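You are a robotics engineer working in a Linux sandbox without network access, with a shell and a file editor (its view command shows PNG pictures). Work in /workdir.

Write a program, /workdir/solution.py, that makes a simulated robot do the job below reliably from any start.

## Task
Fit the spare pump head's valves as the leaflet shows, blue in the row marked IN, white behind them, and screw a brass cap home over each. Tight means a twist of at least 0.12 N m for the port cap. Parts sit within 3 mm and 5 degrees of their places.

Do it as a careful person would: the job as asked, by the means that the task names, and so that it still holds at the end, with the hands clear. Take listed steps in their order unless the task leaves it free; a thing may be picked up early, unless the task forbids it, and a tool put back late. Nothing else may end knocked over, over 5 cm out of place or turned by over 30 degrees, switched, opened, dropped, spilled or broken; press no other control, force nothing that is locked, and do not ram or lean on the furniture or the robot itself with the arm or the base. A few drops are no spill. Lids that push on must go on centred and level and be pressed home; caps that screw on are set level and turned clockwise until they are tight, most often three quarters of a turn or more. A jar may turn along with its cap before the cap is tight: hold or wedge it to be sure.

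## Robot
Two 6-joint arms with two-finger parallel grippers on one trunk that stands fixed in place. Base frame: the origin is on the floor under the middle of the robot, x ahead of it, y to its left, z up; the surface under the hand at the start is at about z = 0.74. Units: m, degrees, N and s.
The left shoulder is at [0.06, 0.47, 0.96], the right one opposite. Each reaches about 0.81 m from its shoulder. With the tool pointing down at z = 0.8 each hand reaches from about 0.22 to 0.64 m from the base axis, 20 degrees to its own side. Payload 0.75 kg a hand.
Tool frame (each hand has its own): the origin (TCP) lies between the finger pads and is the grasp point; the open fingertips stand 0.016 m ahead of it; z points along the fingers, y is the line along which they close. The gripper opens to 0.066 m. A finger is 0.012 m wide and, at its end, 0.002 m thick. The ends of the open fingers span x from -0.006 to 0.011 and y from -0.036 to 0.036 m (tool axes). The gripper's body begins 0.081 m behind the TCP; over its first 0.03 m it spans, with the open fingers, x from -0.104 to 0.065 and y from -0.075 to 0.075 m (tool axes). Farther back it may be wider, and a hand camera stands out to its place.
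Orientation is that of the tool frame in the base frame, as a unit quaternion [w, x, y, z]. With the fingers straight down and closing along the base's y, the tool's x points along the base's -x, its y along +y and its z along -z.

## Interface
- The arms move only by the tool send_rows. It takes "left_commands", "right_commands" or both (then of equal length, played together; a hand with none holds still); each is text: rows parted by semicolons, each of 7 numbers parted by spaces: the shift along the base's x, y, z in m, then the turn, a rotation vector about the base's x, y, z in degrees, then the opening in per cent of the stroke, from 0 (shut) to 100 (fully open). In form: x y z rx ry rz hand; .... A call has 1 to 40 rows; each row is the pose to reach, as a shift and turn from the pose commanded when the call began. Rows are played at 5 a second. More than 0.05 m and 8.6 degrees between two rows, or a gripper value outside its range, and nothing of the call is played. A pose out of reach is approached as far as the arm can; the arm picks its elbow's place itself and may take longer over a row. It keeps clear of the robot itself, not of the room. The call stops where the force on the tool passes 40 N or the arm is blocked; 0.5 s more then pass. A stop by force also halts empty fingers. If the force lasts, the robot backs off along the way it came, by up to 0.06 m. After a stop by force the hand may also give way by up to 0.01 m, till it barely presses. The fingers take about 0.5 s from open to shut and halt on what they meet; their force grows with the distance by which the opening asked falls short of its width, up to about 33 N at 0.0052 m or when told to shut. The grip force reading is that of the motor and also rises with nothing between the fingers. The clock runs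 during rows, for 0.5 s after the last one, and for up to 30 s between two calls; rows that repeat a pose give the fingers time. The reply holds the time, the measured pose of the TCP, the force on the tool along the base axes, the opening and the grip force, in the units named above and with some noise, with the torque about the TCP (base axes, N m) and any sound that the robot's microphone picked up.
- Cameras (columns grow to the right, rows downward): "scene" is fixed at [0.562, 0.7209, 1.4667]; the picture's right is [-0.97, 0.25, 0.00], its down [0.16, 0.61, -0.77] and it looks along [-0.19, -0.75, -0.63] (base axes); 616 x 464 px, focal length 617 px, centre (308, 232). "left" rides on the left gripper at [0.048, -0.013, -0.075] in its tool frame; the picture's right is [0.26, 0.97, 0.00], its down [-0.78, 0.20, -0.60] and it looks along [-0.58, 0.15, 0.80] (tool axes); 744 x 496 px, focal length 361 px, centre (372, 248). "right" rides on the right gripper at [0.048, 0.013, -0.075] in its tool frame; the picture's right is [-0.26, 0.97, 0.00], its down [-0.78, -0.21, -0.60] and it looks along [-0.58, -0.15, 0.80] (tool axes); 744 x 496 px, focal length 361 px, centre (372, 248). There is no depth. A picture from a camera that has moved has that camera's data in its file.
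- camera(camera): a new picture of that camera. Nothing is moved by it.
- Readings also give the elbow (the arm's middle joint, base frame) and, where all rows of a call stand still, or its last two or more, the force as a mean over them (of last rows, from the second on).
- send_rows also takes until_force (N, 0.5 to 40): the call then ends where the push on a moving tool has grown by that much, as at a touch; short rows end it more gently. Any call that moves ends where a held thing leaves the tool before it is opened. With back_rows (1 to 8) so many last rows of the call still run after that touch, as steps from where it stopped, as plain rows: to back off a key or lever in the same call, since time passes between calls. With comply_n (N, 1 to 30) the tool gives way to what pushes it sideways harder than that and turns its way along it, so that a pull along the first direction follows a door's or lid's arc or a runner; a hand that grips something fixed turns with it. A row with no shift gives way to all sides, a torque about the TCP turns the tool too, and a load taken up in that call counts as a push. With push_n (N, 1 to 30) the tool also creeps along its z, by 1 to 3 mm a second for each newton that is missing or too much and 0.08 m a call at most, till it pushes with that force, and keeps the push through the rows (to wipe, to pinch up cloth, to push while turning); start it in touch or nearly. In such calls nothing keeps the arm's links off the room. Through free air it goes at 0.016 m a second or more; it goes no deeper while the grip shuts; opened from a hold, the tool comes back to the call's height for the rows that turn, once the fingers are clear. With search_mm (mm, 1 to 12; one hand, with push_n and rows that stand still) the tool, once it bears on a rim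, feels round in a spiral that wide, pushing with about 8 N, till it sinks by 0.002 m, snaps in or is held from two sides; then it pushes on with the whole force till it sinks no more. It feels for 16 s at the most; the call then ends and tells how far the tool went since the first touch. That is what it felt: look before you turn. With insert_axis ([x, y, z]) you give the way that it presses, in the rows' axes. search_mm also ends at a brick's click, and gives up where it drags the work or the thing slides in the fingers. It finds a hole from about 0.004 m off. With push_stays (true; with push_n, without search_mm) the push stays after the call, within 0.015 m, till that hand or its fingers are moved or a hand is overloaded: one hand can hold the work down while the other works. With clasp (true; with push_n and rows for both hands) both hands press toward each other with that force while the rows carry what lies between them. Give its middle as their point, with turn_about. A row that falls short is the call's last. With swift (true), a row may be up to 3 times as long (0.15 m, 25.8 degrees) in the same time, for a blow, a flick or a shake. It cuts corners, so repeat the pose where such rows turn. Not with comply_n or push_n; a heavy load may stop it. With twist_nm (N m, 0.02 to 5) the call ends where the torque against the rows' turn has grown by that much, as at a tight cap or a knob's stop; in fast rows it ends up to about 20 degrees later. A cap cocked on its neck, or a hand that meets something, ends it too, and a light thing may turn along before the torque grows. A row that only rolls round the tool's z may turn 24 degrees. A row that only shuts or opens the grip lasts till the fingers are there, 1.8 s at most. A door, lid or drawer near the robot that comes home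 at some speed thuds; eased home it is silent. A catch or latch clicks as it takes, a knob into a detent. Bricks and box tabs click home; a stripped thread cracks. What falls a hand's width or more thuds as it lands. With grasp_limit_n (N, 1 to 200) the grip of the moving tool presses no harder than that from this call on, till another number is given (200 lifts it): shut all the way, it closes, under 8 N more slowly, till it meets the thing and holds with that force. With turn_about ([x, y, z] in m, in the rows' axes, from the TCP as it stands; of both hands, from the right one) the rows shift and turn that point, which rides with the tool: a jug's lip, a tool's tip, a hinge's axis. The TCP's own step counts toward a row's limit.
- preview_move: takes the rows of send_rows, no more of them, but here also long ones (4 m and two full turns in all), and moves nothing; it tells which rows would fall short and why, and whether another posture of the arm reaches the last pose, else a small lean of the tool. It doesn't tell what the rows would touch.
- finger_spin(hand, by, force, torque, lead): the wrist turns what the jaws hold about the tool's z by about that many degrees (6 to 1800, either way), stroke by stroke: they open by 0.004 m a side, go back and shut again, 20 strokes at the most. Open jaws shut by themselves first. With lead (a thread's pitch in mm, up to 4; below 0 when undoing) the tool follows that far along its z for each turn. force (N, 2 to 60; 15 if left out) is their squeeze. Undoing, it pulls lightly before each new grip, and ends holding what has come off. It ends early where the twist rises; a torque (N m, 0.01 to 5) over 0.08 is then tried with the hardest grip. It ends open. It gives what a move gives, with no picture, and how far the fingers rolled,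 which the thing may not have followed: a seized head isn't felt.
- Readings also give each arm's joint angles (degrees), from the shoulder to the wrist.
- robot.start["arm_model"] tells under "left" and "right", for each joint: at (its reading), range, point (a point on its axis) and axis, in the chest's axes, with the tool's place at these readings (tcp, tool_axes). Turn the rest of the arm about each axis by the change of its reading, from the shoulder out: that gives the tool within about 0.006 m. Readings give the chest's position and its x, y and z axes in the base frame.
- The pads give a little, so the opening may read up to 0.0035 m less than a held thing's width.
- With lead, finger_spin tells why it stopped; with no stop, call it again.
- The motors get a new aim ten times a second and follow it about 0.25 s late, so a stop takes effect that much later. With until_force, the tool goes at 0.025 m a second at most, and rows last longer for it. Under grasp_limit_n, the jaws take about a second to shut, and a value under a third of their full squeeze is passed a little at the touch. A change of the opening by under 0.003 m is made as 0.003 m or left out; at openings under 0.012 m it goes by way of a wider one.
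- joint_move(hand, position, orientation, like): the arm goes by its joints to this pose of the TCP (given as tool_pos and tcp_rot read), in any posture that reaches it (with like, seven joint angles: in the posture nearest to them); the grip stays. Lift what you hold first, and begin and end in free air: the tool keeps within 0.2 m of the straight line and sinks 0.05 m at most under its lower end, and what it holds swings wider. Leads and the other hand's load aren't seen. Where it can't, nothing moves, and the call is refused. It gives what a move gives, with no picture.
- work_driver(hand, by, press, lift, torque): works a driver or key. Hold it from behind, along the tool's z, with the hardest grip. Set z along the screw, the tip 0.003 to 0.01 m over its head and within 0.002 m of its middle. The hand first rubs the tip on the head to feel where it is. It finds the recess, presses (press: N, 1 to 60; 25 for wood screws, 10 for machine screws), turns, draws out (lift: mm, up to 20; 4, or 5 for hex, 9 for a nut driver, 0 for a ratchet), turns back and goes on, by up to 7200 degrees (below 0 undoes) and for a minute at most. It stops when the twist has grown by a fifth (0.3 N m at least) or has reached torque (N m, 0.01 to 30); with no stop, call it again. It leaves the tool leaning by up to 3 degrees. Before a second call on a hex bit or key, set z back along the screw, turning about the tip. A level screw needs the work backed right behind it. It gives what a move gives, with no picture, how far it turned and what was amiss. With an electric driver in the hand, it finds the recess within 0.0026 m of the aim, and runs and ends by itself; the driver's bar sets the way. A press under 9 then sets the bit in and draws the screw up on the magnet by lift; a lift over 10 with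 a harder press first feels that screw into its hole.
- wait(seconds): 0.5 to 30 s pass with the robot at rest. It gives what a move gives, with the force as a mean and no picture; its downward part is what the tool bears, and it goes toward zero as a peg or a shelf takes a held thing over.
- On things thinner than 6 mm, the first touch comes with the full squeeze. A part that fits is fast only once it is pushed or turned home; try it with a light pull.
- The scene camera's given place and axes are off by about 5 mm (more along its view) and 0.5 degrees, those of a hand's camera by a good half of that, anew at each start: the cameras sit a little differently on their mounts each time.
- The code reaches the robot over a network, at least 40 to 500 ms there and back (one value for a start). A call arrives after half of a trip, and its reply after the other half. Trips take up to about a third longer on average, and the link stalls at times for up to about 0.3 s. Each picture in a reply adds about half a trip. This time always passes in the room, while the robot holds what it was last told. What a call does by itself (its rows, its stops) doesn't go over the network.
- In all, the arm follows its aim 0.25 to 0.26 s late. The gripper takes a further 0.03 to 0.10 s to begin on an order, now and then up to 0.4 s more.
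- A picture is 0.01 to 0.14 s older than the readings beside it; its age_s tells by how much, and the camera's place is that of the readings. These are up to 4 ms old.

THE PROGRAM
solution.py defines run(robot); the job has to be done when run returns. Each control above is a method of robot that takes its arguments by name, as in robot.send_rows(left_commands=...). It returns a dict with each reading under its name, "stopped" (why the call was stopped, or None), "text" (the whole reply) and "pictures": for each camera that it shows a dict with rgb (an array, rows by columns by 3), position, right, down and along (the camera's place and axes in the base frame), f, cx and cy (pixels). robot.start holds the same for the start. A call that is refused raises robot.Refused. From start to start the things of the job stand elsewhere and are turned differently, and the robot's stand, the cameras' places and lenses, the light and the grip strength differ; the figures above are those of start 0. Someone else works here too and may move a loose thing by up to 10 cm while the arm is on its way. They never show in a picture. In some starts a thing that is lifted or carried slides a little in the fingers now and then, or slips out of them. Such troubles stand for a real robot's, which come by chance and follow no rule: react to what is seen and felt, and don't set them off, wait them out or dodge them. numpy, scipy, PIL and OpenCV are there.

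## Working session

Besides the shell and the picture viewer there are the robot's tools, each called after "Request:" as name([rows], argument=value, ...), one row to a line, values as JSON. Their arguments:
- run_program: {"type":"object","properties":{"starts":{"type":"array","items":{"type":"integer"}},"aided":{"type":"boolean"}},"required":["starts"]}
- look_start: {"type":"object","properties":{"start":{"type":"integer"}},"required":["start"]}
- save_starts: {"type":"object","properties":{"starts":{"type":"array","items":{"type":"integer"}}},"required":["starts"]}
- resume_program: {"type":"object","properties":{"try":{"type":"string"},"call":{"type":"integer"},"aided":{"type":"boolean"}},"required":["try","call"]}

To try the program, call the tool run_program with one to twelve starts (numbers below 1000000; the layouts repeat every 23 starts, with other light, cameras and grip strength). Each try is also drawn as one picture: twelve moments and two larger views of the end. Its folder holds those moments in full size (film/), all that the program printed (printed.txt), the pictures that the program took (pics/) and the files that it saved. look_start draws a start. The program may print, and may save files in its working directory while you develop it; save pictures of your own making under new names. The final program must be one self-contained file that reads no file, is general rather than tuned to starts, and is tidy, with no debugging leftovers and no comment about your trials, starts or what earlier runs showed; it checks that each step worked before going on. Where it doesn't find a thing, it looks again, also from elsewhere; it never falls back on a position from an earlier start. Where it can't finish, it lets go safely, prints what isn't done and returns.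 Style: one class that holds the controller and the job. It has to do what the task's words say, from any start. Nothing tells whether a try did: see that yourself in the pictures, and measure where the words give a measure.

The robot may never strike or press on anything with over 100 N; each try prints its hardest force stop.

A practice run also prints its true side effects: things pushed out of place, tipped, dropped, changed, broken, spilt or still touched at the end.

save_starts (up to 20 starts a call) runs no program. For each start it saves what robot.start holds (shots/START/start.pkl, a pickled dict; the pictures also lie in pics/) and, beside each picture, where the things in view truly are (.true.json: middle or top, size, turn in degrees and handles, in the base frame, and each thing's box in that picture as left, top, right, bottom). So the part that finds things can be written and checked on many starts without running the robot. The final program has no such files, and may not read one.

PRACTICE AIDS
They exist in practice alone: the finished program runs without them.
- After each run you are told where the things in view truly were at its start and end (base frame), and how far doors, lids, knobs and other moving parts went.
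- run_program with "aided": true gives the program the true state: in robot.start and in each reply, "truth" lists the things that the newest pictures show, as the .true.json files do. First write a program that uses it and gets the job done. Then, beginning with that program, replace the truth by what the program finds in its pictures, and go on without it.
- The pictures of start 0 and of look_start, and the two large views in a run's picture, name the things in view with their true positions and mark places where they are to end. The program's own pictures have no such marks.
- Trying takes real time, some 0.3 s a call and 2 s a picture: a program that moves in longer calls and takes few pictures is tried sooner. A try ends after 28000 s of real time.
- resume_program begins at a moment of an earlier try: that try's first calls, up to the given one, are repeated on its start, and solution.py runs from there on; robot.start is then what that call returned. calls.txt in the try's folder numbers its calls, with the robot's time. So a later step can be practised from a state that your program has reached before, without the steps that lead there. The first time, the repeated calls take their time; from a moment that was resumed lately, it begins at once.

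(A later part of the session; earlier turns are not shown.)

```bash
cd /workdir && cat dev/capstat.py && python3 dev/capstat.py run019 2>/dev/null | head -5; python3 dev/capstat.py 019 | head -80
```

```text
import re,sys,glob,numpy as np
P=[(x,y) for y in (-25,25) for x in (-48,0,48)]
for f in sorted(glob.glob(f'runs/{sys.argv[1]}_start*/log.txt')):
    L=open(f).read().split('\n'); i=0
    for i,l in enumerate(L):
        m=re.search(r'PLAN (\w+) cap .* port (\d) tilt (\S+)',l)
        if not m: continue
        port=np.array(P[int(m[2])]); tips=[]; fits=[]; res='?'
        for k in L[i+1:]:
            if 'CHECKPOINT' in k or 'SETBACK' in k: res='FAIL' if 'go into' in k else 'ok' if 'CHECK' in k else 'other'; break
            t=re.search(r' [lr] +(\d+) tip \[(\S+) (\S+) (\S+)\] h(\S+) t(\S+) w(\S+)',k)
            if t: tips.append([float(x) for x in t.groups()])
            t=re.search(r'fit cap_o \w+ (\S+) \d+ \[(\S+) (\S+) (\S+)\].*lean (\S+) moved \[(.*)\]',k)
            if t and float(t[4])>30: fits.append((len(tips),[float(x) for x in t.groups()[:5]],t[6]))
        if len(fits)<2: continue
        n=fits[1][0]; T=np.array(tips[n-1:]); 
        j=next((j for j in range(1,len(T)) if T[j,0]>=3),None)
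        if j is None: continue
        h=np.radians(T[j,4]); R=np.array([[np.cos(h),np.sin(h)],[-np.sin(h),np.cos(h)]])
        firm,slid=fits[0][1],fits[1][1]; use=slid if slid[0]>firm[0]+.05 else firm
        off=np.array(use[1:4])-T[0,1:4]
        a=T[j-1,1:4]+off; b=T[j,1:4]+off
        print(f[13:-8].ljust(5),m[1][0],m[2],m[3][:2],res.ljust(4),'n',j-1,'above %5.1f %5.1f z%.1f'%(*(R@(a[:2]-port)),a[2]),' down %5.1f %5.1f z%.1f'%(*(R@(b[:2]-port)),b[2]),'share %.2f %.2f'%(firm[0],slid[0]),'slid',fits[1][2] if use is slid else '')
t10   l 3 30 ok   n 1 above   0.2   0.1 z49.9  down   0.6  -0.2 z37.8 share 0.59 0.64 slid 
t10   l 4 33 ok   n 3 above   0.8  -1.3 z50.8  down   1.1  -0.9 z37.9 share 0.63 0.65 slid 
t10   l 5 33 ok   n 1 above   0.8  -0.2 z51.1  down   0.5   0.7 z37.5 share 0.69 0.70 slid 
t10   l 0 18 ok   n 3 above   0.1  -0.9 z49.1  down   0.9  -0.2 z37.3 share 0.56 0.50 slid 
t10   l 1 18 ok   n 1 above  -0.6  -1.3 z48.0  down  -0.1  -0.8 z35.1 share 0.64 0.65 slid 
t10   l 2 18 ?    n 2 above   0.1  -0.3 z47.6  down   0.1   0.6 z36.3 share 0.54 0.57 slid 
t11   l 3 18 FAIL n 4 above   1.2  -0.9 z49.5  down   2.8  -0.6 z42.8 share 0.68 0.75 slid -0.5 -0.7 -0.6 3.0 0.2 -2.5
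t11   l 3 18 FAIL n 5 above  -1.0   0.4 z49.5  down   4.1  -0.8 z44.6 share 0.69 0.74 slid 
t11   l 3 18 ok   n 1 above  -0.2   0.3 z49.5  down   0.7  -0.4 z37.2 share 0.72 0.73 slid 
t11   l 4 21 FAIL n 3 above   0.5   0.5 z49.2  down   4.1  -1.6 z41.7 share 0.60 0.75 slid 0.2 -2.3 -1.9 2.0 -0.1 -1.4
t11   l 4 21 ok   n 1 above  -0.3   0.8 z47.4  down  -0.0  -0.1 z37.3 share 0.73 0.74 slid 
t11   l 5 18 ok   n 1 above  -1.1  -0.8 z49.6  down  -0.4  -0.3 z35.9 share 0.71 0.75 slid 
t11   l 0 15 ok   n 3 above  -0.6   0.4 z48.2  down   0.9   0.3 z37.0 share 0.66 0.70 slid 
t11   l 1 12 ok   n 1 above  -0.7   0.0 z48.9  down   0.0   0.1 z37.3 share 0.63 0.66 slid 
t11   l 2 15 FAIL n 2 above   1.2   0.1 z49.1  down   1.7  -3.4 z43.0 share 0.61 0.70 slid 0.3 -2.8 0.3 0.9 0.2 0.2
t12   l 3 18 ok   n 2 above   0.8  -0.4 z47.4  down   0.1   0.0 z35.3 share 0.77 0.79 slid 
t12   l 4 18 ok   n 2 above   0.3  -0.6 z49.7  down   0.5  -0.4 z36.4 share 0.81 0.81 slid 
t12   l 5 18 ok   n 1 above   0.0   0.0 z48.6  down   0.1   0.3 z36.6 share 0.79 0.80 slid 
t12   l 0 15 ok   n 1 above  -0.1  -1.2 z49.4  down   0.5  -0.5 z36.8 share 0.76 0.78 slid 
t12   l 1 15 ok   n 2 above  -0.1  -0.2 z47.7  down  -0.6   0.3 z35.6 share 0.76 0.76 slid 
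t12   l 2 15 FAIL n 1 above   0.8  -0.3 z48.3  down   2.0  -3.2 z43.6 share 0.72 0.72 slid 
t12   l 2 15 ?    n 3 above  -1.7   0.2 z47.4  down  -1.4  -0.8 z37.1 share 0.73 0.76 slid 
t14   l 3 30 ok   n 1 above   0.2  -1.0 z48.7  down   0.4  -0.6 z37.2 share 0.66 0.66 slid 
t14   l 4 30 ok   n 1 above  -0.1  -0.2 z49.2  down   0.6  -0.4 z36.8 share 0.65 0.65 slid 
t14   r 5 18 ok   n 3 above  -0.1  -0.4 z48.2  down  -0.7   0.0 z36.9 share 0.67 0.69 slid 
t14   l 0 18 ok   n 3 above  -0.9  -0.4 z48.1  down  -0.2  -0.4 z37.0 share 0.62 0.64 slid 
t14   l 1 21 ok   n 1 above  -0.2  -1.0 z50.2  down   0.0  -0.6 z37.1 share 0.69 0.71 slid 
t14   l 2 18 FAIL n 5 above  -0.2   0.4 z48.9  down   2.1  -0.4 z43.1 share 0.47 0.61 slid 0.4 2.4 0.2 -1.2 -0.0 -3.2
t14   l 2 18 FAIL n 3 above   1.1   0.0 z48.0  down   2.9  -0.5 z41.9 share 0.62 0.62 slid 
t19   l 3 30 ok   n 3 above  -0.1  -0.3 z48.2  down  -0.2  -0.1 z36.7 share 0.70 0.71 slid 
t19   l 4 33 ok   n 2 above  -0.7  -1.0 z48.1  down  -0.6  -1.1 z37.0 share 0.62 0.70 slid 0.3 1.5 0.0 -0.3 0.1 -1.9
t19   l 5 30 ok   n 2 above   0.0  -0.1 z47.1  down   0.5  -1.1 z35.6 share 0.68 0.68 slid 
t19   l 0 18 ok   n 1 above  -0.0   0.1 z49.0  down  -0.2   0.2 z37.2 share 0.71 0.72 slid 
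t19   l 1 18 ok   n 5 above  -0.3  -0.1 z48.9  down  -0.8   1.2 z36.0 share 0.73 0.75 slid 
t19   l 2 15 ?    n 3 above  -0.1   0.0 z46.3  down   0.9   0.1 z36.1 share 0.68 0.73 slid 
t4    l 3 18 ok   n 5 above  -0.7  -0.2 z48.7  down  -0.9  -0.6 z37.0 share 0.57 0.64 slid -0.6 1.5 -0.4 -0.3 -0.2 -0.2
t4    l 4 21 ok   n 2 above  -0.5   0.3 z48.9  down   0.3   0.5 z36.7 share 0.59 0.59 slid 
t4    l 5 15 ok   n 1 above  -0.7   0.7 z49.8  down  -0.3  -0.2 z37.2 share 0.54 0.67 slid 0.1 1.0 1.4 -1.9 -0.0 1.1
t4    l 0 18 FAIL n 5 above  -0.0   0.8 z49.4  down   2.1  -0.2 z42.0 share 0.61 0.64 slid 
t4    l 0 15 ok   n 1 above  -1.3  -0.9 z49.4  down  -1.3  -0.5 z35.9 share 0.64 0.68 slid 
t4    l 1 12 ok   n 5 above  -0.6  -0.0 z48.4  down  -0.3   0.3 z36.5 share 0.55 0.55 slid 
t4    l 2 30 ?    n 4 above   1.6  -0.9 z49.8  down   1.5  -0.3 z37.3 share 0.56 0.59 slid 
t6    l 3 27 ok   n 1 above  -0.2  -1.4 z49.1  down   0.9  -1.3 z37.7 share 0.77 0.78 slid 
t6    l 4 33 ok   n 4 above  -0.1   0.1 z48.8  down   0.1  -0.9 z36.8 share 0.83 0.84 slid 
t6    l 5 30 ok   n 6 above   1.0  -0.4 z49.6  down   0.8  -1.0 z36.1 share 0.82 0.83 slid 
t6    l 0 15 ok   n 5 above  -1.4   0.2 z49.5  down  -0.7  -0.2 z37.9 share 0.56 0.79 slid -0.5 3.1 -0.5 -0.9 -0.2 -3.4
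t6    l 1 18 ok   n 4 above  -0.0   0.7 z48.8  down   0.4   0.1 z37.4 share 0.83 0.83 slid 
t7    l 3 30 ok   n 1 above   0.2  -0.1 z49.6  down   1.0  -0.3 z38.1 share 0.61 0.61 slid 
t7    l 4 33 ok   n 1 above   0.2   1.2 z49.6  down   0.7   0.6 z37.2 share 0.64 0.65 slid 
t7    l 5 30 ok   n 6 above   2.1  -1.7 z51.4  down   1.0  -0.4 z37.7 share 0.65 0.67 slid 
t7    l 0 18 ok   n 2 above  -0.3   0.3 z47.6  down  -0.7   0.2 z36.9 share 0.62 0.65 slid 
t7    l 1 15 ok   n 1 above   0.3  -0.2 z50.1  down  -0.0  -0.9 z37.3 share 0.62 0.63 slid 
t7    l 2 15 ?    n 3 above  -1.3   0.6 z48.7  down  -0.3  -0.1 z36.1 share 0.45 0.61 slid 0.3 4.6 -0.6 -1.2 -0.0 -3.6
t8    l 3 18 ok   n 2 above  -0.0   0.1 z49.1  down  -0.3  -0.2 z37.3 share 0.69 0.72 slid 
t8    l 4 18 ok   n 2 above   0.4  -0.7 z47.3  down   0.6  -0.7 z37.8 share 0.47 0.67 slid 0.3 -0.0 0.4 -0.5 -0.1 -2.2
t8    l 5 27 ok   n 1 above   0.6   0.2 z48.4  down   0.4  -0.3 z36.1 share 0.62 0.63 slid 
t8    l 0 18 ok   n 1 above  -1.4   0.6 z48.8  down  -1.3   0.7 z35.9 share 0.63 0.65 slid 
t8    l 1 18 ok   n 1 above  -0.0  -0.6 z48.3  down  -0.0  -1.2 z36.8 share 0.68 0.69 slid 
t8    l 2 18 ?    n 4 above  -0.1  -0.8 z47.9  down   0.3  -0.9 z35.6 share 0.61 0.62 slid 
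t9    l 3 18 ok   n 3 above  -1.0  -0.2 z48.0  down  -0.1  -0.2 z36.6 share 0.73 0.79 slid -0.1 1.3 -0.5 -0.4 -0.1 -0.2
t9    l 4 18 ok   n 1 above  -0.9   0.0 z49.3  down  -0.3   0.3 z36.6 share 0.76 0.79 slid 
t9    l 5 18 FAIL n 6 above   0.5  -1.8 z49.4  down   1.0  -2.1 z43.0 share 0.75 0.75 slid 
t9    l 5 18 ok   n 1 above   0.5   0.3 z48.4  down   0.2  -0.1 z37.0 share 0.80 0.80 slid 
t9    l 0 18 ok   n 2 above  -0.8  -0.1 z48.6  down  -0.7   0.1 z37.1 share 0.66 0.72 slid -0.5 1.3 -0.3 -0.6 -0.3 -0.0
t9    l 1 12 ok   n 1 above  -0.6   0.4 z48.8  down   0.1  -0.0 z37.1 share 0.71 0.73 slid 
t9    l 2 18 ?    n 1 above   0.3   0.8 z48.7  down   0.6   0.2 z36.8 share 0.64 0.68 slid 
```

```bash
cd /workdir && awk '/PLAN .* cap/{c++} c==2' runs/019_start7/log.txt | grep -v miss | cut -c1-190 | head -40; tail -30 runs/019_start5/log.txt | cut -c1-230
```

```text
 169 #120 PLAN left cap [-136.3 -119.1] port 4 tilt 33.0 pick 61 place 76 cost 0.41
 174 #121    l  10 tip [-158.1 -159.4 84.5] h60.8 t32.9 w37.0 F [8.2 -4.0 -4.4] Tz 0.07
 174 #122   look 41
 174 #122   sight False 0.40 104 [0.0 0.0 0.0 0.0 0.0 0.0]
 174 #122   fit cap_o True 0.64 150 [-135.1 -117.7 -2.9] yaw 1.1 lean 0.1 moved [0.1 -0.1 -0.9 1.2 1.3 -1.5]
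 174 #122   fit valve False 0.29 157 [-214.1 -29.0 -0.1] yaw -0.0 lean 0.1 moved [-0.0 0.0 -0.0 3.4 -8.5 -0.1]
 174 #122   fit valve False 0.48 71 [-367.1 173.5 2.3] yaw 0.0 lean 0.1 moved [-0.1 -0.0 0.0 -1.1 11.0 2.3]
 174 #122   fit cap_o False 0.37 80 [78.2 -149.5 0.0] yaw 1.6 lean 0.1 moved [-0.1 -0.0 1.6 4.7 -6.0 0.0]
 174 #122   fit cap_o True 0.57 150 [-30.1 -121.9 -1.9] yaw 33.9 lean 0.0 moved [0.0 0.0 33.9 10.4 8.1 -1.9]
 178 #123    l  5 tip [-135.1 -118.3 16.4] h60.9 t32.8 w37.0 F [-8.0 3.7 3.3] Tz -0.12
 178 #124   look 42
 178 #124   sight True 0.46 106 [0.0 -0.1 -0.2 1.2 -0.7 0.7]
 178 #124   fit cap_o True 0.70 152 [-134.6 -119.5 0.1] yaw 1.6 lean 0.1 moved [0.0 -0.1 0.5 0.5 -1.8 3.0]
 179 #125    l  1 tip [-134.7 -118.4 15.2] h61.0 t33.2 w37.0 F [2.4 -1.0 3.4] Tz -0.11
 180 #126    l  0 tip [-135.0 -119.4 14.6] h61.0 t33.0 w21.0 F [3.1 -1.9 4.2] Tz -0.1
 180 #127   look 43
 180 #127   sight False 0.66 17 [0.0 0.0 0.0 0.0 0.0 0.0]
 180 #127   fit cap_o True 0.68 104 [-135.4 -120.0 -0.2] yaw 61.3 lean 0.2 moved [-0.1 -0.2 0.3 -0.8 0.5 -0.3]
 184 #128    l  11 tip [-1.6 21.9 64.3] h105.9 t32.3 w21.0 F [-9.0 10.2 2.2] Tz 0.03
 184 #129   look 44
 184 #129   sight True 0.54 271 [-0.1 -0.0 0.0 -0.5 0.1 -0.3]
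 184 #129   fit cap_o True 0.64 103 [-1.8 20.8 49.1] yaw 106.2 lean 0.5 moved [-0.0 -0.4 0.0 -0.2 -0.1 -0.1]
 184 #129   fit cap_o True 0.65 103 [-1.7 20.8 49.3] yaw 106.3 lean 0.2 moved [-0.3 -1.0 0.1 -0.2 -0.2 0.1]
 185 #130    l  1 tip [-1.0 26.0 64.8] h106.0 t32.5 w21.0 F [-9.3 12.0 0.8] Tz -0.05
 187 #131    l  6 tip [-0.6 26.6 52.4] h106.1 t32.8 w21.0 F [-1.7 -0.3 6.5] Tz 0.09
 189 #132    l  8 tip [1.3 26.2 52.2] h46.1 t33.0 w21.0 F [-15.3 10.4 3.6] Tz 0.11
 190 #133    l  0 tip [0.7 26.1 51.2] h45.7 t32.9 w37.2 F [-10.3 6.8 2.4] Tz -0.06
 190 #134   look 45
 190 #134   sight True 0.57 184 [-0.0 0.0 0.1 -0.5 -0.4 -0.2]
 190 #134   fit visib True 0.68 152 [0.2 25.2 36.9] yaw 106.4 lean 0.3 moved [0.0 0.3 0.4 0.2 -0.3 -0.9]
 190 #134 CHECKPOINT cap[5, 0, 1, 2]
 217 #158   fit valve True 0.62 117 [47.9 30.3 45.7] yaw 60.5 lean 1.1 moved [0.6 0.8 0.0 -0.8 -0.0 0.2]
 219 #159    l  5 tip [48.0 30.9 64.1] h60.8 t61.4 w13.7 F [0.4 0.0 14.7] Tz 0.0
 220 #160    l  1 tip [48.1 30.1 64.2] h60.8 t61.0 w13.7 F [6.2 -4.5 9.7] Tz -0.15
 220 #161   look 56
 220 #161   sight True 0.59 195 [0.0 0.0 0.0 0.1 -0.1 0.0]
 220 #161   fit valve True 0.64 117 [48.5 30.7 45.7] yaw 60.4 lean 1.6 moved [0.0 0.1 -0.0 -0.1 -0.0 0.0]
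 220 #161   fit valve True 0.64 117 [48.1 30.4 45.7] yaw 60.4 lean 1.3 moved [0.4 0.4 -0.0 -0.5 0.1 0.0]
 220 #161 SETBACK the white valve does not go into its pocket
 220 #162   look 57
 221 #163    l  0 tip [48.0 29.7 64.2] h60.8 t60.9 w13.7 F [4.9 -5.4 9.7] Tz -0.09
 226 #164    l  15 tip [151.9 -58.7 18.9] h94.0 t56.6 w13.7 F [-3.8 8.1 7.6] Tz -0.03
 226 #164         miss [108.7 5.5 -24.4 378.3 22.0 -16.0] q [68.0 45.0 100.0 231.0 30.0 -211.0]
 227 #165    l  3 tip [149.8 -53.9 18.5] h95.1 t59.5 w13.7 F [-3.5 4.7 7.9] Tz 0.08
 228 #166    l  0 tip [149.2 -53.7 18.6] h95.3 t59.8 w19.4 F [-0.6 -2.1 -0.1] Tz 0.07
 229 #167    l  3 tip [147.7 -53.2 80.1] h95.6 t59.6 w19.4 F [2.2 -8.3 -5.9] Tz 0.11
 229 #167 CHECKPOINT after setback
 233 #168    l  10 tip [37.9 -83.5 183.4] h91.8 t19.5 w65.9 F [-7.7 9.9 -1.9] Tz 0.01 STOP out of reach left hand out of reach, approached as far as the arm can: row 11 (row 11: joint 4 at its end (1 is at the shoulder); short by 
 233 #168 SETBACK the left arm was stopped: out of reach
 233 #169   look 58
 234 #170    l  0 tip [37.2 -83.7 183.4] h91.7 t19.4 w65.9 F [-6.6 8.9 -2.1] Tz 0.03
 235 #171    l  1 tip [37.1 -83.5 183.6] h92.1 t19.4 w65.9 F [4.4 -5.2 1.7] Tz 0.01
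 235 #171 CHECKPOINT after setback
 235 #172    l  2 tip [33.2 -85.1 191.0] h92.0 t18.3 w65.9 F [-7.4 8.0 -1.9] Tz -0.03 STOP out of reach left hand out of reach, approached as far as the arm can: row 1 (row 1: joint 4 at its end (1 is at the shoulder); short by 0.
 235 #172 SETBACK the left arm was stopped: out of reach
 235 #173   look 59
 236 #174    l  0 tip [33.1 -85.0 191.3] h92.0 t18.3 w65.9 F [-6.1 8.0 -2.4] Tz -0.01
 237 #175    l  1 tip [33.2 -84.3 191.0] h92.9 t18.5 w65.9 F [5.2 -7.6 2.7] Tz -0.02
 237 #175 CHECKPOINT after setback
 239 #176    l  12 tip [-0.8 -200.1 228.6] h100.0 t11.6 w65.9 F [6.2 -7.1 -0.2] Tz -0.02 STOP out of reach left hand out of reach, approached as far as the arm can: row 5 (row 5: joint 4 at its end (1 is at the shoulder); short by
 239 #176 SETBACK the left arm was stopped: out of reach
```

```bash
cd /workdir && grep -v miss runs/019_start5/log.txt | awk '$2>="#108" && length($2)==4' | cut -c1-175 | head -120
```

```text
 164 #108   look 41
 164 #108   sight False 0.00 0 [0.0 0.0 0.0 0.0 0.0 0.0]
 164 #108   fit valve True 0.67 152 [156.4 13.3 0.1] yaw -0.0 lean 0.6 moved [0.6 -0.1 0.0 0.2 0.6 -1.1]
 165 #109    l  1 tip [156.0 13.6 18.8] h76.1 t30.1 w29.9 F [-0.9 1.9 2.2] Tz -0.01
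 166 #110    l  1 tip [156.2 10.7 16.7] h76.0 t29.2 w29.9 F [1.1 -1.9 -4.5] Tz 0.01
 166 #111    l  1 tip [155.9 11.3 17.2] h76.0 t29.3 w29.9 F [2.8 -6.0 -4.9] Tz 0.03
 167 #112    l  1 tip [156.4 11.6 18.2] h76.0 t29.4 w29.9 F [3.2 -4.9 -4.3] Tz 0.03
 168 #113    l  1 tip [157.0 15.4 23.7] h75.9 t30.6 w29.9 F [8.4 -13.7 -3.8] Tz -0.03
 169 #114    l  1 tip [155.4 11.9 17.3] h76.4 t29.5 w29.9 F [-2.2 4.2 1.6] Tz 0.06
 170 #115    l  0 tip [155.6 11.9 16.9] h76.5 t29.6 w13.3 F [2.7 -3.4 3.3] Tz 0.01
 170 #116   look 42
 170 #116   sight False 0.00 0 [0.0 0.0 0.0 0.0 0.0 0.0]
 170 #116   fit valve True 0.62 97 [156.0 13.8 0.2] yaw 76.0 lean 0.5 moved [0.0 -0.5 -0.0 0.4 0.5 0.1]
 174 #117    l  11 tip [-45.8 24.3 68.6] h123.9 t30.0 w13.3 F [1.9 -3.7 2.5] Tz 0.08
 174 #118   look 43
 174 #118   sight True 0.59 165 [0.0 -0.0 0.0 0.2 -0.2 0.7]
 174 #118   fit valve False 0.49 98 [-46.6 25.9 52.4] yaw 123.4 lean 0.9 moved [0.0 -0.5 0.0 0.1 -0.2 -0.2]
 174 #118   fit valve True 0.58 96 [-46.8 26.3 52.5] yaw 123.4 lean 2.4 moved [-0.0 -2.0 0.0 0.5 -0.1 -0.1]
 175 #119    l  1 tip [-46.2 23.3 60.6] h123.8 t27.7 w13.3 F [-12.1 11.5 1.0] Tz -0.06
 176 #120    l  4 tip [-47.1 23.4 43.5] h124.1 t27.6 w13.3 F [-10.7 10.8 1.7] Tz 0.09
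 178 #121    l  0 tip [-47.2 24.9 44.3] h124.0 t28.1 w18.4 F [-5.0 5.7 2.6] Tz 0.07
 179 #122    l  3 tip [-34.5 10.0 87.2] h123.9 t30.2 w18.4 F [11.4 -11.7 -3.0] Tz 0.04
 179 #123   look 44
 179 #123   sight True 0.68 194 [-0.0 0.0 -0.0 0.1 -0.5 -0.5]
 179 #123   fit visib True 0.69 79 [-47.9 24.9 20.7] yaw 0.0 lean 1.2 moved [0.6 1.0 0.0 0.1 -0.1 0.7]
 179 #123 CHECKPOINT white valve[4, 5]
 179 #123 PLAN left white valve [145.4 -52.7] port 5 tilt 27.0 pick 96 place 60 cost 0.15
 183 #124    l  8 tip [149.5 -83.8 85.6] h95.7 t27.0 w30.2 F [5.4 -10.5 -2.7] Tz 0.04
 183 #125   look 45
 183 #125   sight True 0.63 163 [0.0 -0.1 -0.0 0.1 0.5 0.0]
 183 #125   fit valve True 0.70 152 [146.0 -53.2 0.5] yaw -0.0 lean 0.3 moved [0.3 -0.0 0.0 0.6 -0.5 0.1]
 183 #125   fit valve False 0.40 118 [-107.5 10.7 -0.1] yaw 0.0 lean 0.1 moved [0.1 0.0 0.0 6.5 -1.8 -0.1]
 183 #125   fit valve False 0.15 124 [217.5 -55.1 -0.1] yaw 0.0 lean 0.1 moved [0.1 0.1 0.0 1.5 -0.1 -0.1]
 183 #125   fit valve False 0.21 155 [-103.6 -5.7 0.9] yaw -0.0 lean 0.0 moved [-0.0 -0.0 -0.0 -3.1 10.3 0.9]
 185 #126    l  4 tip [145.8 -52.8 24.6] h95.6 t27.1 w30.2 F [-4.5 8.5 2.8] Tz 0.08
 185 #127   look 46
 185 #127   sight False 0.84 20 [0.0 0.0 0.0 0.0 0.0 0.0]
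 185 #127   fit valve True 0.68 153 [146.2 -53.1 0.1] yaw 0.0 lean 0.5 moved [0.5 0.1 0.0 0.2 0.1 -0.4]
 186 #128    l  1 tip [145.7 -52.5 20.4] h95.7 t27.0 w30.2 F [0.9 -2.3 2.5] Tz 0.06
 188 #129    l  0 tip [145.8 -53.7 19.3] h95.3 t26.9 w13.3 F [1.1 -1.9 5.1] Tz 0.04
 188 #130   look 47
 188 #130   sight False 0.92 16 [0.0 0.0 0.0 0.0 0.0 0.0]
 188 #130   fit valve True 0.66 106 [145.9 -53.4 -0.1] yaw 95.4 lean 0.4 moved [0.1 -0.4 0.0 -0.3 0.4 -0.2]
 191 #131    l  9 tip [48.4 20.4 65.7] h60.3 t26.4 w13.3 F [-7.7 6.5 3.3] Tz -0.12
 191 #132   look 48
 191 #132   sight True 0.59 216 [0.0 0.1 -0.0 -0.5 -0.5 0.3]
 191 #132   fit valve True 0.53 105 [48.0 19.9 46.5] yaw 60.5 lean 0.5 moved [0.0 -0.2 0.0 -0.1 0.1 -0.1]
 191 #132   fit valve True 0.55 105 [47.9 19.8 47.1] yaw 60.5 lean 0.9 moved [0.5 -1.4 -0.0 -0.3 0.1 0.4]
 192 #133    l  1 tip [47.5 26.1 65.9] h60.4 t26.9 w13.3 F [-12.0 12.6 1.5] Tz 0.04
 193 #134    l  1 tip [48.1 26.9 65.5] h60.4 t27.3 w13.3 F [7.8 -5.8 8.6] Tz -0.05
 194 #135    l  1 tip [48.3 25.3 65.9] h60.5 t27.0 w13.3 F [12.5 -12.9 -2.3] Tz 0.03
 195 #136    l  1 tip [48.3 24.9 65.6] h60.4 t26.9 w13.3 F [-11.0 10.2 4.6] Tz 0.07
 196 #137    l  1 tip [48.3 25.1 65.5] h60.3 t26.8 w13.3 F [-10.5 11.0 6.4] Tz 0.02
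 197 #138    l  5 tip [49.8 32.1 65.0] h60.6 t28.8 w13.7 F [1.2 -1.1 15.2] Tz -0.09
 198 #139    l  1 tip [49.1 30.0 64.9] h60.9 t28.2 w13.7 F [-2.0 1.0 11.3] Tz 0.09
 198 #140   look 49
 198 #140   sight True 0.60 179 [0.0 0.0 -0.0 0.2 -0.1 0.3]
 198 #140   fit valve False 0.40 110 [49.3 30.1 45.7] yaw 61.0 lean 1.6 moved [-0.0 -0.0 0.0 -0.4 0.0 0.1]
 198 #140   fit valve True 0.62 109 [48.5 28.1 46.4] yaw 61.0 lean 4.2 moved [-0.4 5.7 0.0 -2.6 -0.2 0.7]
 200 #141    l  5 tip [49.4 31.9 65.3] h60.7 t34.2 w13.7 F [7.8 -8.2 6.4] Tz -0.15
 201 #142    l  1 tip [49.2 31.4 64.9] h61.0 t34.2 w13.7 F [4.8 -6.3 13.4] Tz 0.1
 201 #143   look 50
 201 #143   sight True 0.58 170 [-0.0 -0.0 0.0 -0.2 -0.2 -0.1]
 201 #143   fit valve False 0.49 110 [48.9 31.1 45.8] yaw 61.1 lean 1.5 moved [-0.0 0.4 0.0 -0.2 0.1 -0.1]
 201 #143   fit valve True 0.63 112 [48.6 30.0 45.9] yaw 61.1 lean 1.9 moved [-0.7 3.7 -0.0 -1.2 -0.2 -0.0]
 204 #144    l  5 tip [49.6 34.4 64.2] h61.0 t38.5 w13.7 F [4.9 -6.0 16.8] Tz -0.14
 204 #145    l  1 tip [49.0 32.9 64.4] h61.0 t38.2 w13.7 F [8.1 -8.8 11.7] Tz 0.16
 204 #146   look 51
 204 #146   sight True 0.59 163 [0.0 -0.0 -0.0 0.5 0.3 0.1]
 204 #146   fit valve False 0.38 111 [49.3 33.2 45.4] yaw 61.0 lean 2.2 moved [-0.0 -0.1 0.0 -0.2 0.1 -0.0]
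 204 #146   fit valve True 0.56 113 [48.2 30.9 46.3] yaw 61.1 lean 3.7 moved [0.3 5.7 -0.0 -2.8 -0.1 0.9]
 207 #147    l  5 tip [50.4 35.5 63.7] h60.9 t43.8 w13.7 F [4.8 -6.1 15.7] Tz -0.21
 208 #148    l  1 tip [49.1 31.2 64.9] h60.6 t43.0 w13.7 F [5.1 -6.5 0.2] Tz 0.19
 208 #149   look 52
 208 #149   sight True 0.61 160 [0.0 0.0 0.0 -0.3 0.4 0.1]
 208 #149   fit valve False 0.38 112 [48.3 30.5 46.4] yaw 60.6 lean 1.2 moved [-0.0 -0.0 0.0 -0.0 0.2 -0.2]
 208 #149   fit valve True 0.53 115 [47.1 28.3 47.0] yaw 60.6 lean 4.7 moved [0.3 5.8 -0.0 -2.5 0.1 0.5]
 210 #150    l  5 tip [50.2 35.2 63.8] h60.9 t49.3 w13.7 F [2.2 -2.9 15.6] Tz -0.21
 211 #151    l  1 tip [48.8 32.4 64.5] h60.8 t48.9 w13.7 F [8.5 -9.4 3.2] Tz 0.3
 211 #152   look 53
 211 #152   sight True 0.60 160 [-0.0 -0.0 -0.0 0.2 0.0 -0.1]
 211 #152   fit valve False 0.35 114 [48.1 30.7 46.7] yaw 60.6 lean 0.7 moved [-0.0 0.6 -0.0 -0.0 0.0 0.5]
 211 #152   fit valve True 0.57 116 [47.9 30.3 46.0] yaw 60.6 lean 5.9 moved [-0.6 7.1 -0.0 -0.5 0.0 -0.2]
 213 #153    l  5 tip [49.5 32.5 63.6] h60.7 t56.6 w13.7 F [2.3 -1.9 14.3] Tz 0.16
 214 #154    l  1 tip [48.3 27.9 64.7] h60.8 t55.9 w13.7 F [7.6 -7.0 -0.3] Tz -0.14
 214 #155   look 54
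 214 #155   sight True 0.57 180 [-0.0 0.0 0.0 -0.2 0.2 0.1]
 214 #155   fit valve True 0.52 115 [47.4 28.1 46.6] yaw 60.5 lean 1.0 moved [-0.0 0.2 0.0 -0.2 0.4 0.4]
 214 #155   fit valve True 0.64 117 [47.3 27.7 46.1] yaw 60.6 lean 3.4 moved [0.1 4.5 0.0 -0.7 0.3 -0.1]
 216 #156    l  5 tip [48.4 30.7 64.0] h60.7 t61.3 w13.7 F [-2.5 0.7 14.5] Tz 0.23
 217 #157    l  1 tip [48.3 30.1 64.1] h60.9 t61.0 w13.7 F [6.5 -4.8 7.7] Tz -0.13
 217 #158   look 55
 217 #158   sight True 0.58 195 [0.0 0.1 0.0 -0.2 0.1 0.1]
 217 #158   fit valve True 0.62 117 [48.4 31.0 45.7] yaw 60.5 lean 1.6 moved [0.1 0.1 -0.0 -0.0 -0.2 0.2]
 217 #158   fit valve True 0.62 117 [47.9 30.3 45.7] yaw 60.5 lean 1.1 moved [0.6 0.8 0.0 -0.8 -0.0 0.2]
 219 #159    l  5 tip [48.0 30.9 64.1] h60.8 t61.4 w13.7 F [0.4 0.0 14.7] Tz 0.0
 220 #160    l  1 tip [48.1 30.1 64.2] h60.8 t61.0 w13.7 F [6.2 -4.5 9.7] Tz -0.15
 220 #161   look 56
 220 #161   sight True 0.59 195 [0.0 0.0 0.0 0.1 -0.1 0.0]
 220 #161   fit valve True 0.64 117 [48.5 30.7 45.7] yaw 60.4 lean 1.6 moved [0.0 0.1 -0.0 -0.1 -0.0 0.0]
 220 #161   fit valve True 0.64 117 [48.1 30.4 45.7] yaw 60.4 lean 1.3 moved [0.4 0.4 -0.0 -0.5 0.1 0.0]
 220 #161 SETBACK the white valve does not go into its pocket
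 220 #162   look 57
 221 #163    l  0 tip [48.0 29.7 64.2] h60.8 t60.9 w13.7 F [4.9 -5.4 9.7] Tz -0.09
 226 #164    l  15 tip [151.9 -58.7 18.9] h94.0 t56.6 w13.7 F [-3.8 8.1 7.6] Tz -0.03
 227 #165    l  3 tip [149.8 -53.9 18.5] h95.1 t59.5 w13.7 F [-3.5 4.7 7.9] Tz 0.08
 228 #166    l  0 tip [149.2 -53.7 18.6] h95.3 t59.8 w19.4 F [-0.6 -2.1 -0.1] Tz 0.07
 229 #167    l  3 tip [147.7 -53.2 80.1] h95.6 t59.6 w19.4 F [2.2 -8.3 -5.9] Tz 0.11
 229 #167 CHECKPOINT after setback
 233 #168    l  10 tip [37.9 -83.5 183.4] h91.8 t19.5 w65.9 F [-7.7 9.9 -1.9] Tz 0.01 STOP out of reach left hand out of reach, approached as far as the arm can: row 11 (row 1
 233 #168 SETBACK the left arm was stopped: out of reach
 233 #169   look 58
 234 #170    l  0 tip [37.2 -83.7 183.4] h91.7 t19.4 w65.9 F [-6.6 8.9 -2.1] Tz 0.03
 235 #171    l  1 tip [37.1 -83.5 183.6] h92.1 t19.4 w65.9 F [4.4 -5.2 1.7] Tz 0.01
 235 #171 CHECKPOINT after setback
 235 #172    l  2 tip [33.2 -85.1 191.0] h92.0 t18.3 w65.9 F [-7.4 8.0 -1.9] Tz -0.03 STOP out of reach left hand out of reach, approached as far as the arm can: row 1 (row 1:
 235 #172 SETBACK the left arm was stopped: out of reach
 235 #173   look 59
 236 #174    l  0 tip [33.1 -85.0 191.3] h92.0 t18.3 w65.9 F [-6.1 8.0 -2.4] Tz -0.01
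 237 #175    l  1 tip [33.2 -84.3 191.0] h92.9 t18.5 w65.9 F [5.2 -7.6 2.7] Tz -0.02
```

View /workdir/start0/pics/000_scene.png

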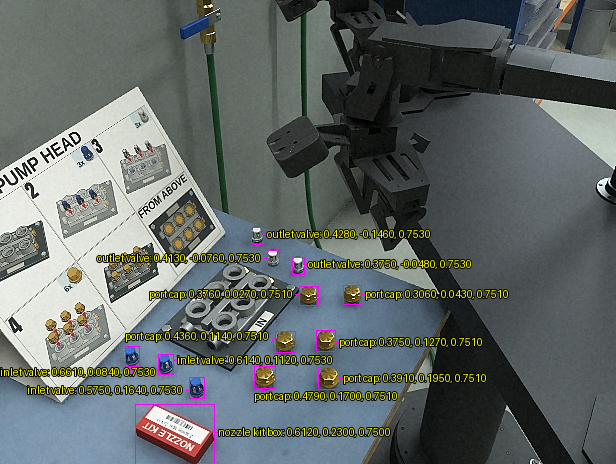

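```bash
cd /workdir && ls runs/019_start6 | head -20; ls shots | head -50 | tr '\n' ' '; grep -n -B12 -A25 "left the tool" runs/019_start6/log.txt | grep -v miss | cut -c1-200 | head -60; grep -B3 "left the tool" runs/019_start14/log.txt | cut -c1-260; cat dev/plan_test.py
```

```text
calls.txt
ck_100.pkl
ck_11.pkl
ck_115.pkl
ck_129.pkl
ck_147.pkl
ck_160.pkl
ck_168.pkl
ck_173.pkl
ck_181.pkl
ck_200.pkl
ck_221.pkl
ck_241.pkl
ck_246.pkl
ck_254.pkl
ck_259.pkl
ck_33.pkl
ck_47.pkl
ck_62.pkl
ck_79.pkl
0 1 10 11 12 13 14 15 16 17 18 19 2 20 21 22 23 24 25 26 27 28 29 3 30 31 32 33 34 35 36 37 38 39 4 5 6 7 8 9 391- 239 #151   sight False 0.00 0 [0.0 0.0 0.0 0.0 0.0 0.0]
392- 239 #151   fit cap_o True 0.83 151 [-116.2 -138.7 -0.3] yaw 34.8 lean 0.1 moved [0.0 -0.1 -0.5 -0.1 -0.6 0.9]
393- 241 #152    l  1 tip [-115.0 -138.1 15.2] h153.9 t30.0 w37.0 F [-4.0 3.8 2.7] Tz 0.1
395- 242 #153    l  1 tip [-116.5 -139.9 14.3] h154.2 t30.0 w37.0 F [-5.2 4.8 3.3] Tz -0.08
397- 243 #154    l  1 tip [-116.1 -138.5 14.6] h154.0 t30.1 w37.0 F [-1.4 2.3 2.3] Tz 0.08
399- 244 #155    l  0 tip [-115.3 -138.6 14.1] h153.7 t29.9 w21.0 F [-3.5 5.6 3.6] Tz -0.06
400- 244 #156   look 50
401- 244 #156   sight False 0.00 0 [0.0 0.0 0.0 0.0 0.0 0.0]
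402- 244 #156   fit cap_o True 0.80 99 [-115.7 -138.5 -0.4] yaw 154.1 lean 0.1 moved [-0.0 0.1 0.3 -0.3 -0.4 -0.1]
403: 248 #157    l  12 tip [-24.3 -49.8 85.3] h127.9 t30.0 w0.0 F [-0.9 1.4 0.4] Tz -0.11 STOP stopped in row 8 (left hand): the held thing left the tool; the commanded pose is now the measured one st
404: 248 #157 SETBACK the left arm was stopped: stopped in row 8 (left hand): the held thing left the tool; the commanded pose is now the measured one
405- 248 #158   look 51
406- 249 #159    l  0 tip [-24.4 -49.7 85.4] h127.9 t30.0 w0.0 F [-0.8 1.4 -0.6] Tz -0.05
407- 250 #160    l  1 tip [-24.7 -50.8 83.4] h127.7 t29.8 w0.0 F [-6.4 7.8 1.1] Tz -0.11
408- 250 #160 CHECKPOINT after setback
409- 253 #161    l  8 tip [1.8 -95.5 221.1] h90.0 t6.0 w66.0 F [-9.0 9.1 -3.9] Tz 0.0
411- 253 #162   look 52
412- 253 #162   sight True 0.76 448 [-0.1 -0.0 -0.0 0.1 -0.5 -0.4]
413- 253 #162   fit valve False 0.33 120 [206.7 -48.8 0.1] yaw -0.0 lean 0.0 moved [-0.0 0.0 -0.0 2.7 3.2 0.1]
414- 253 #162   fit cap_o False 0.30 121 [-289.4 -101.9 0.3] yaw 1.2 lean 0.0 moved [0.0 -0.0 1.2 -4.4 1.1 0.3]
415- 253 #162   fit cap_o True 0.50 60 [-374.9 -48.0 0.7] yaw 0.4 lean 0.0 moved [0.0 0.0 0.4 -10.4 -5.0 0.7]
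416- 253 #162   fit cap_o False 0.26 152 [-375.8 24.5 0.8] yaw 34.6 lean 0.0 moved [-0.0 -0.0 34.6 -9.8 0.0 0.8]
417- 256 #163    l  3 tip [1.4 -160.1 226.7] h90.5 t-0.2 w66.0 F [7.0 -9.1 -0.6] Tz 0.0
419- 256 #164   look 53
420- 256 #164   sight True 0.74 439 [-0.2 0.0 0.1 -0.2 -0.6 -0.4]
421- 256 #164   fit valve False 0.11 133 [213.0 -130.9 -0.4] yaw -0.0 lean 0.0 moved [0.0 -0.0 -0.0 1.5 -3.9 -0.4]
422- 256 #164   fit cap_o False 0.29 153 [-289.9 -170.8 0.3] yaw 2.5 lean 0.1 moved [0.1 -0.0 2.5 -6.4 -3.3 0.3]
423- 256 #164   fit cap_o True 0.73 159 [31.3 -166.4 -1.2] yaw 21.7 lean 0.1 moved [0.1 0.0 21.7 -0.2 -0.4 -1.2]
424- 256 #164   fit cap_o False 0.46 142 [-57.6 -164.6 0.1] yaw 14.4 lean 0.1 moved [-0.0 0.1 14.4 2.4 -0.1 0.1]
425- 256 #164   fit cap_o True 0.86 90 [105.0 -160.1 -0.5] yaw 6.6 lean 0.1 moved [-0.0 -0.1 6.6 3.0 -1.6 -0.5]
426- 256 #164   fit cap_o False 0.28 154 [-289.8 -104.6 0.3] yaw 0.3 lean 0.0 moved [0.0 -0.0 0.3 -4.8 1.4 0.3]
427- 256 #164   fit cap_o True 0.83 141 [147.2 -100.8 -0.6] yaw 8.4 lean 0.1 moved [-0.0 -0.1 8.4 1.7 0.7 -0.6]
428- 261 #165    l  5 tip [-3.3 -38.7 210.3] h90.6 t14.8 w66.0 F [-9.2 9.9 -2.7] Tz -0.01
 388 #267   look 89
 388 #267   sight True 0.51 131 [0.0 -0.0 -0.0 0.0 0.0 0.2]
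 388 #267   fit cap_o True 0.68 96 [-40.3 -177.2 -0.7] yaw 51.2 lean 0.1 moved [0.0 0.1 1.3 0.1 -0.1 0.3]
 390 #268    l  13 tip [-28.6 -157.4 84.8] h57.2 t18.5 w0.0 F [-0.2 0.0 -0.7] Tz 0.05 STOP stopped in row 5 (left hand): the held thing left the tool; the commanded pose is now the measured one stopped in row 5 (left hand): the held thing left the tool; the co
 390 #268 SETBACK the left arm was stopped: stopped in row 5 (left hand): the held thing left the tool; the commanded pose is now the measured one
import sys,pickle,time; sys.path.insert(0,'/workdir/dev')
from main import *; from mont import load; from truth import things
H=pickle.load(open('/workdir/dev/heads.pkl','rb'))
K={'inlet valve':BLUE,'outlet valve':WHITE,'port cap':CAP}
for s in range(23):
    j=PumpHeadJob(SimpleNamespace(start=load(s))); j.head=H[s]; T=things(s)
    j.parts=[SimpleNamespace(kind=K[t['name']],pose=standing(apply(inv(j.head),t['centre'])*[1,1,0],t['yaw']-yaw_of(j.head))) for t in T if t['name'] in K]
    L=[t for t in T if t['name']=='leaflet' and abs(apply(inv(j.head),t['centre'])[0])<.2]
    j.leaflet=(1,np.array([0,1.,0]),apply(inv(j.head),L[0]['centre'])[1]-.065 if L else .17)
    j.arms.sort(key=lambda a:np.linalg.norm(a.points[1]-j.head[:3,3])); out=[]; t0=time.time()
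    for kind,ports in ((BLUE,[0,1,2]),(WHITE,[3,4,5]),(CAP,[3,4,5,0,1,2])):
        while ports and any(p.kind is kind for p in j.parts):
            ps=j.plan(kind,ports); p=ps[0] if kind is CAP else max(ps,key=lambda p:p.cost); ports.remove(p.port); j.parts=[q for q in j.parts if q is not p.part]; j.filled[p.port]=kind; j.busy=p.arm
            x=p.part.pose[:3,3]
            out.append('%s%.1f'%(p.arm.name[0],p.cost)+('' if p.tilt<34 and p.cost<1.1 and abs(p.pick-j.bearing(p.arm,x))<70 else '[%s%d (%d,%d) t%d h%d/%d]'%(kind.name[0],p.port,x[0]*1000,x[1]*1000,p.tilt,p.pick-j.bearing(p.arm,x),p.place-j.bearing(p.arm,PORTS[p.port]))))
    print(s,' '.join(out),'%.0fs'%(time.time()-t0))
```

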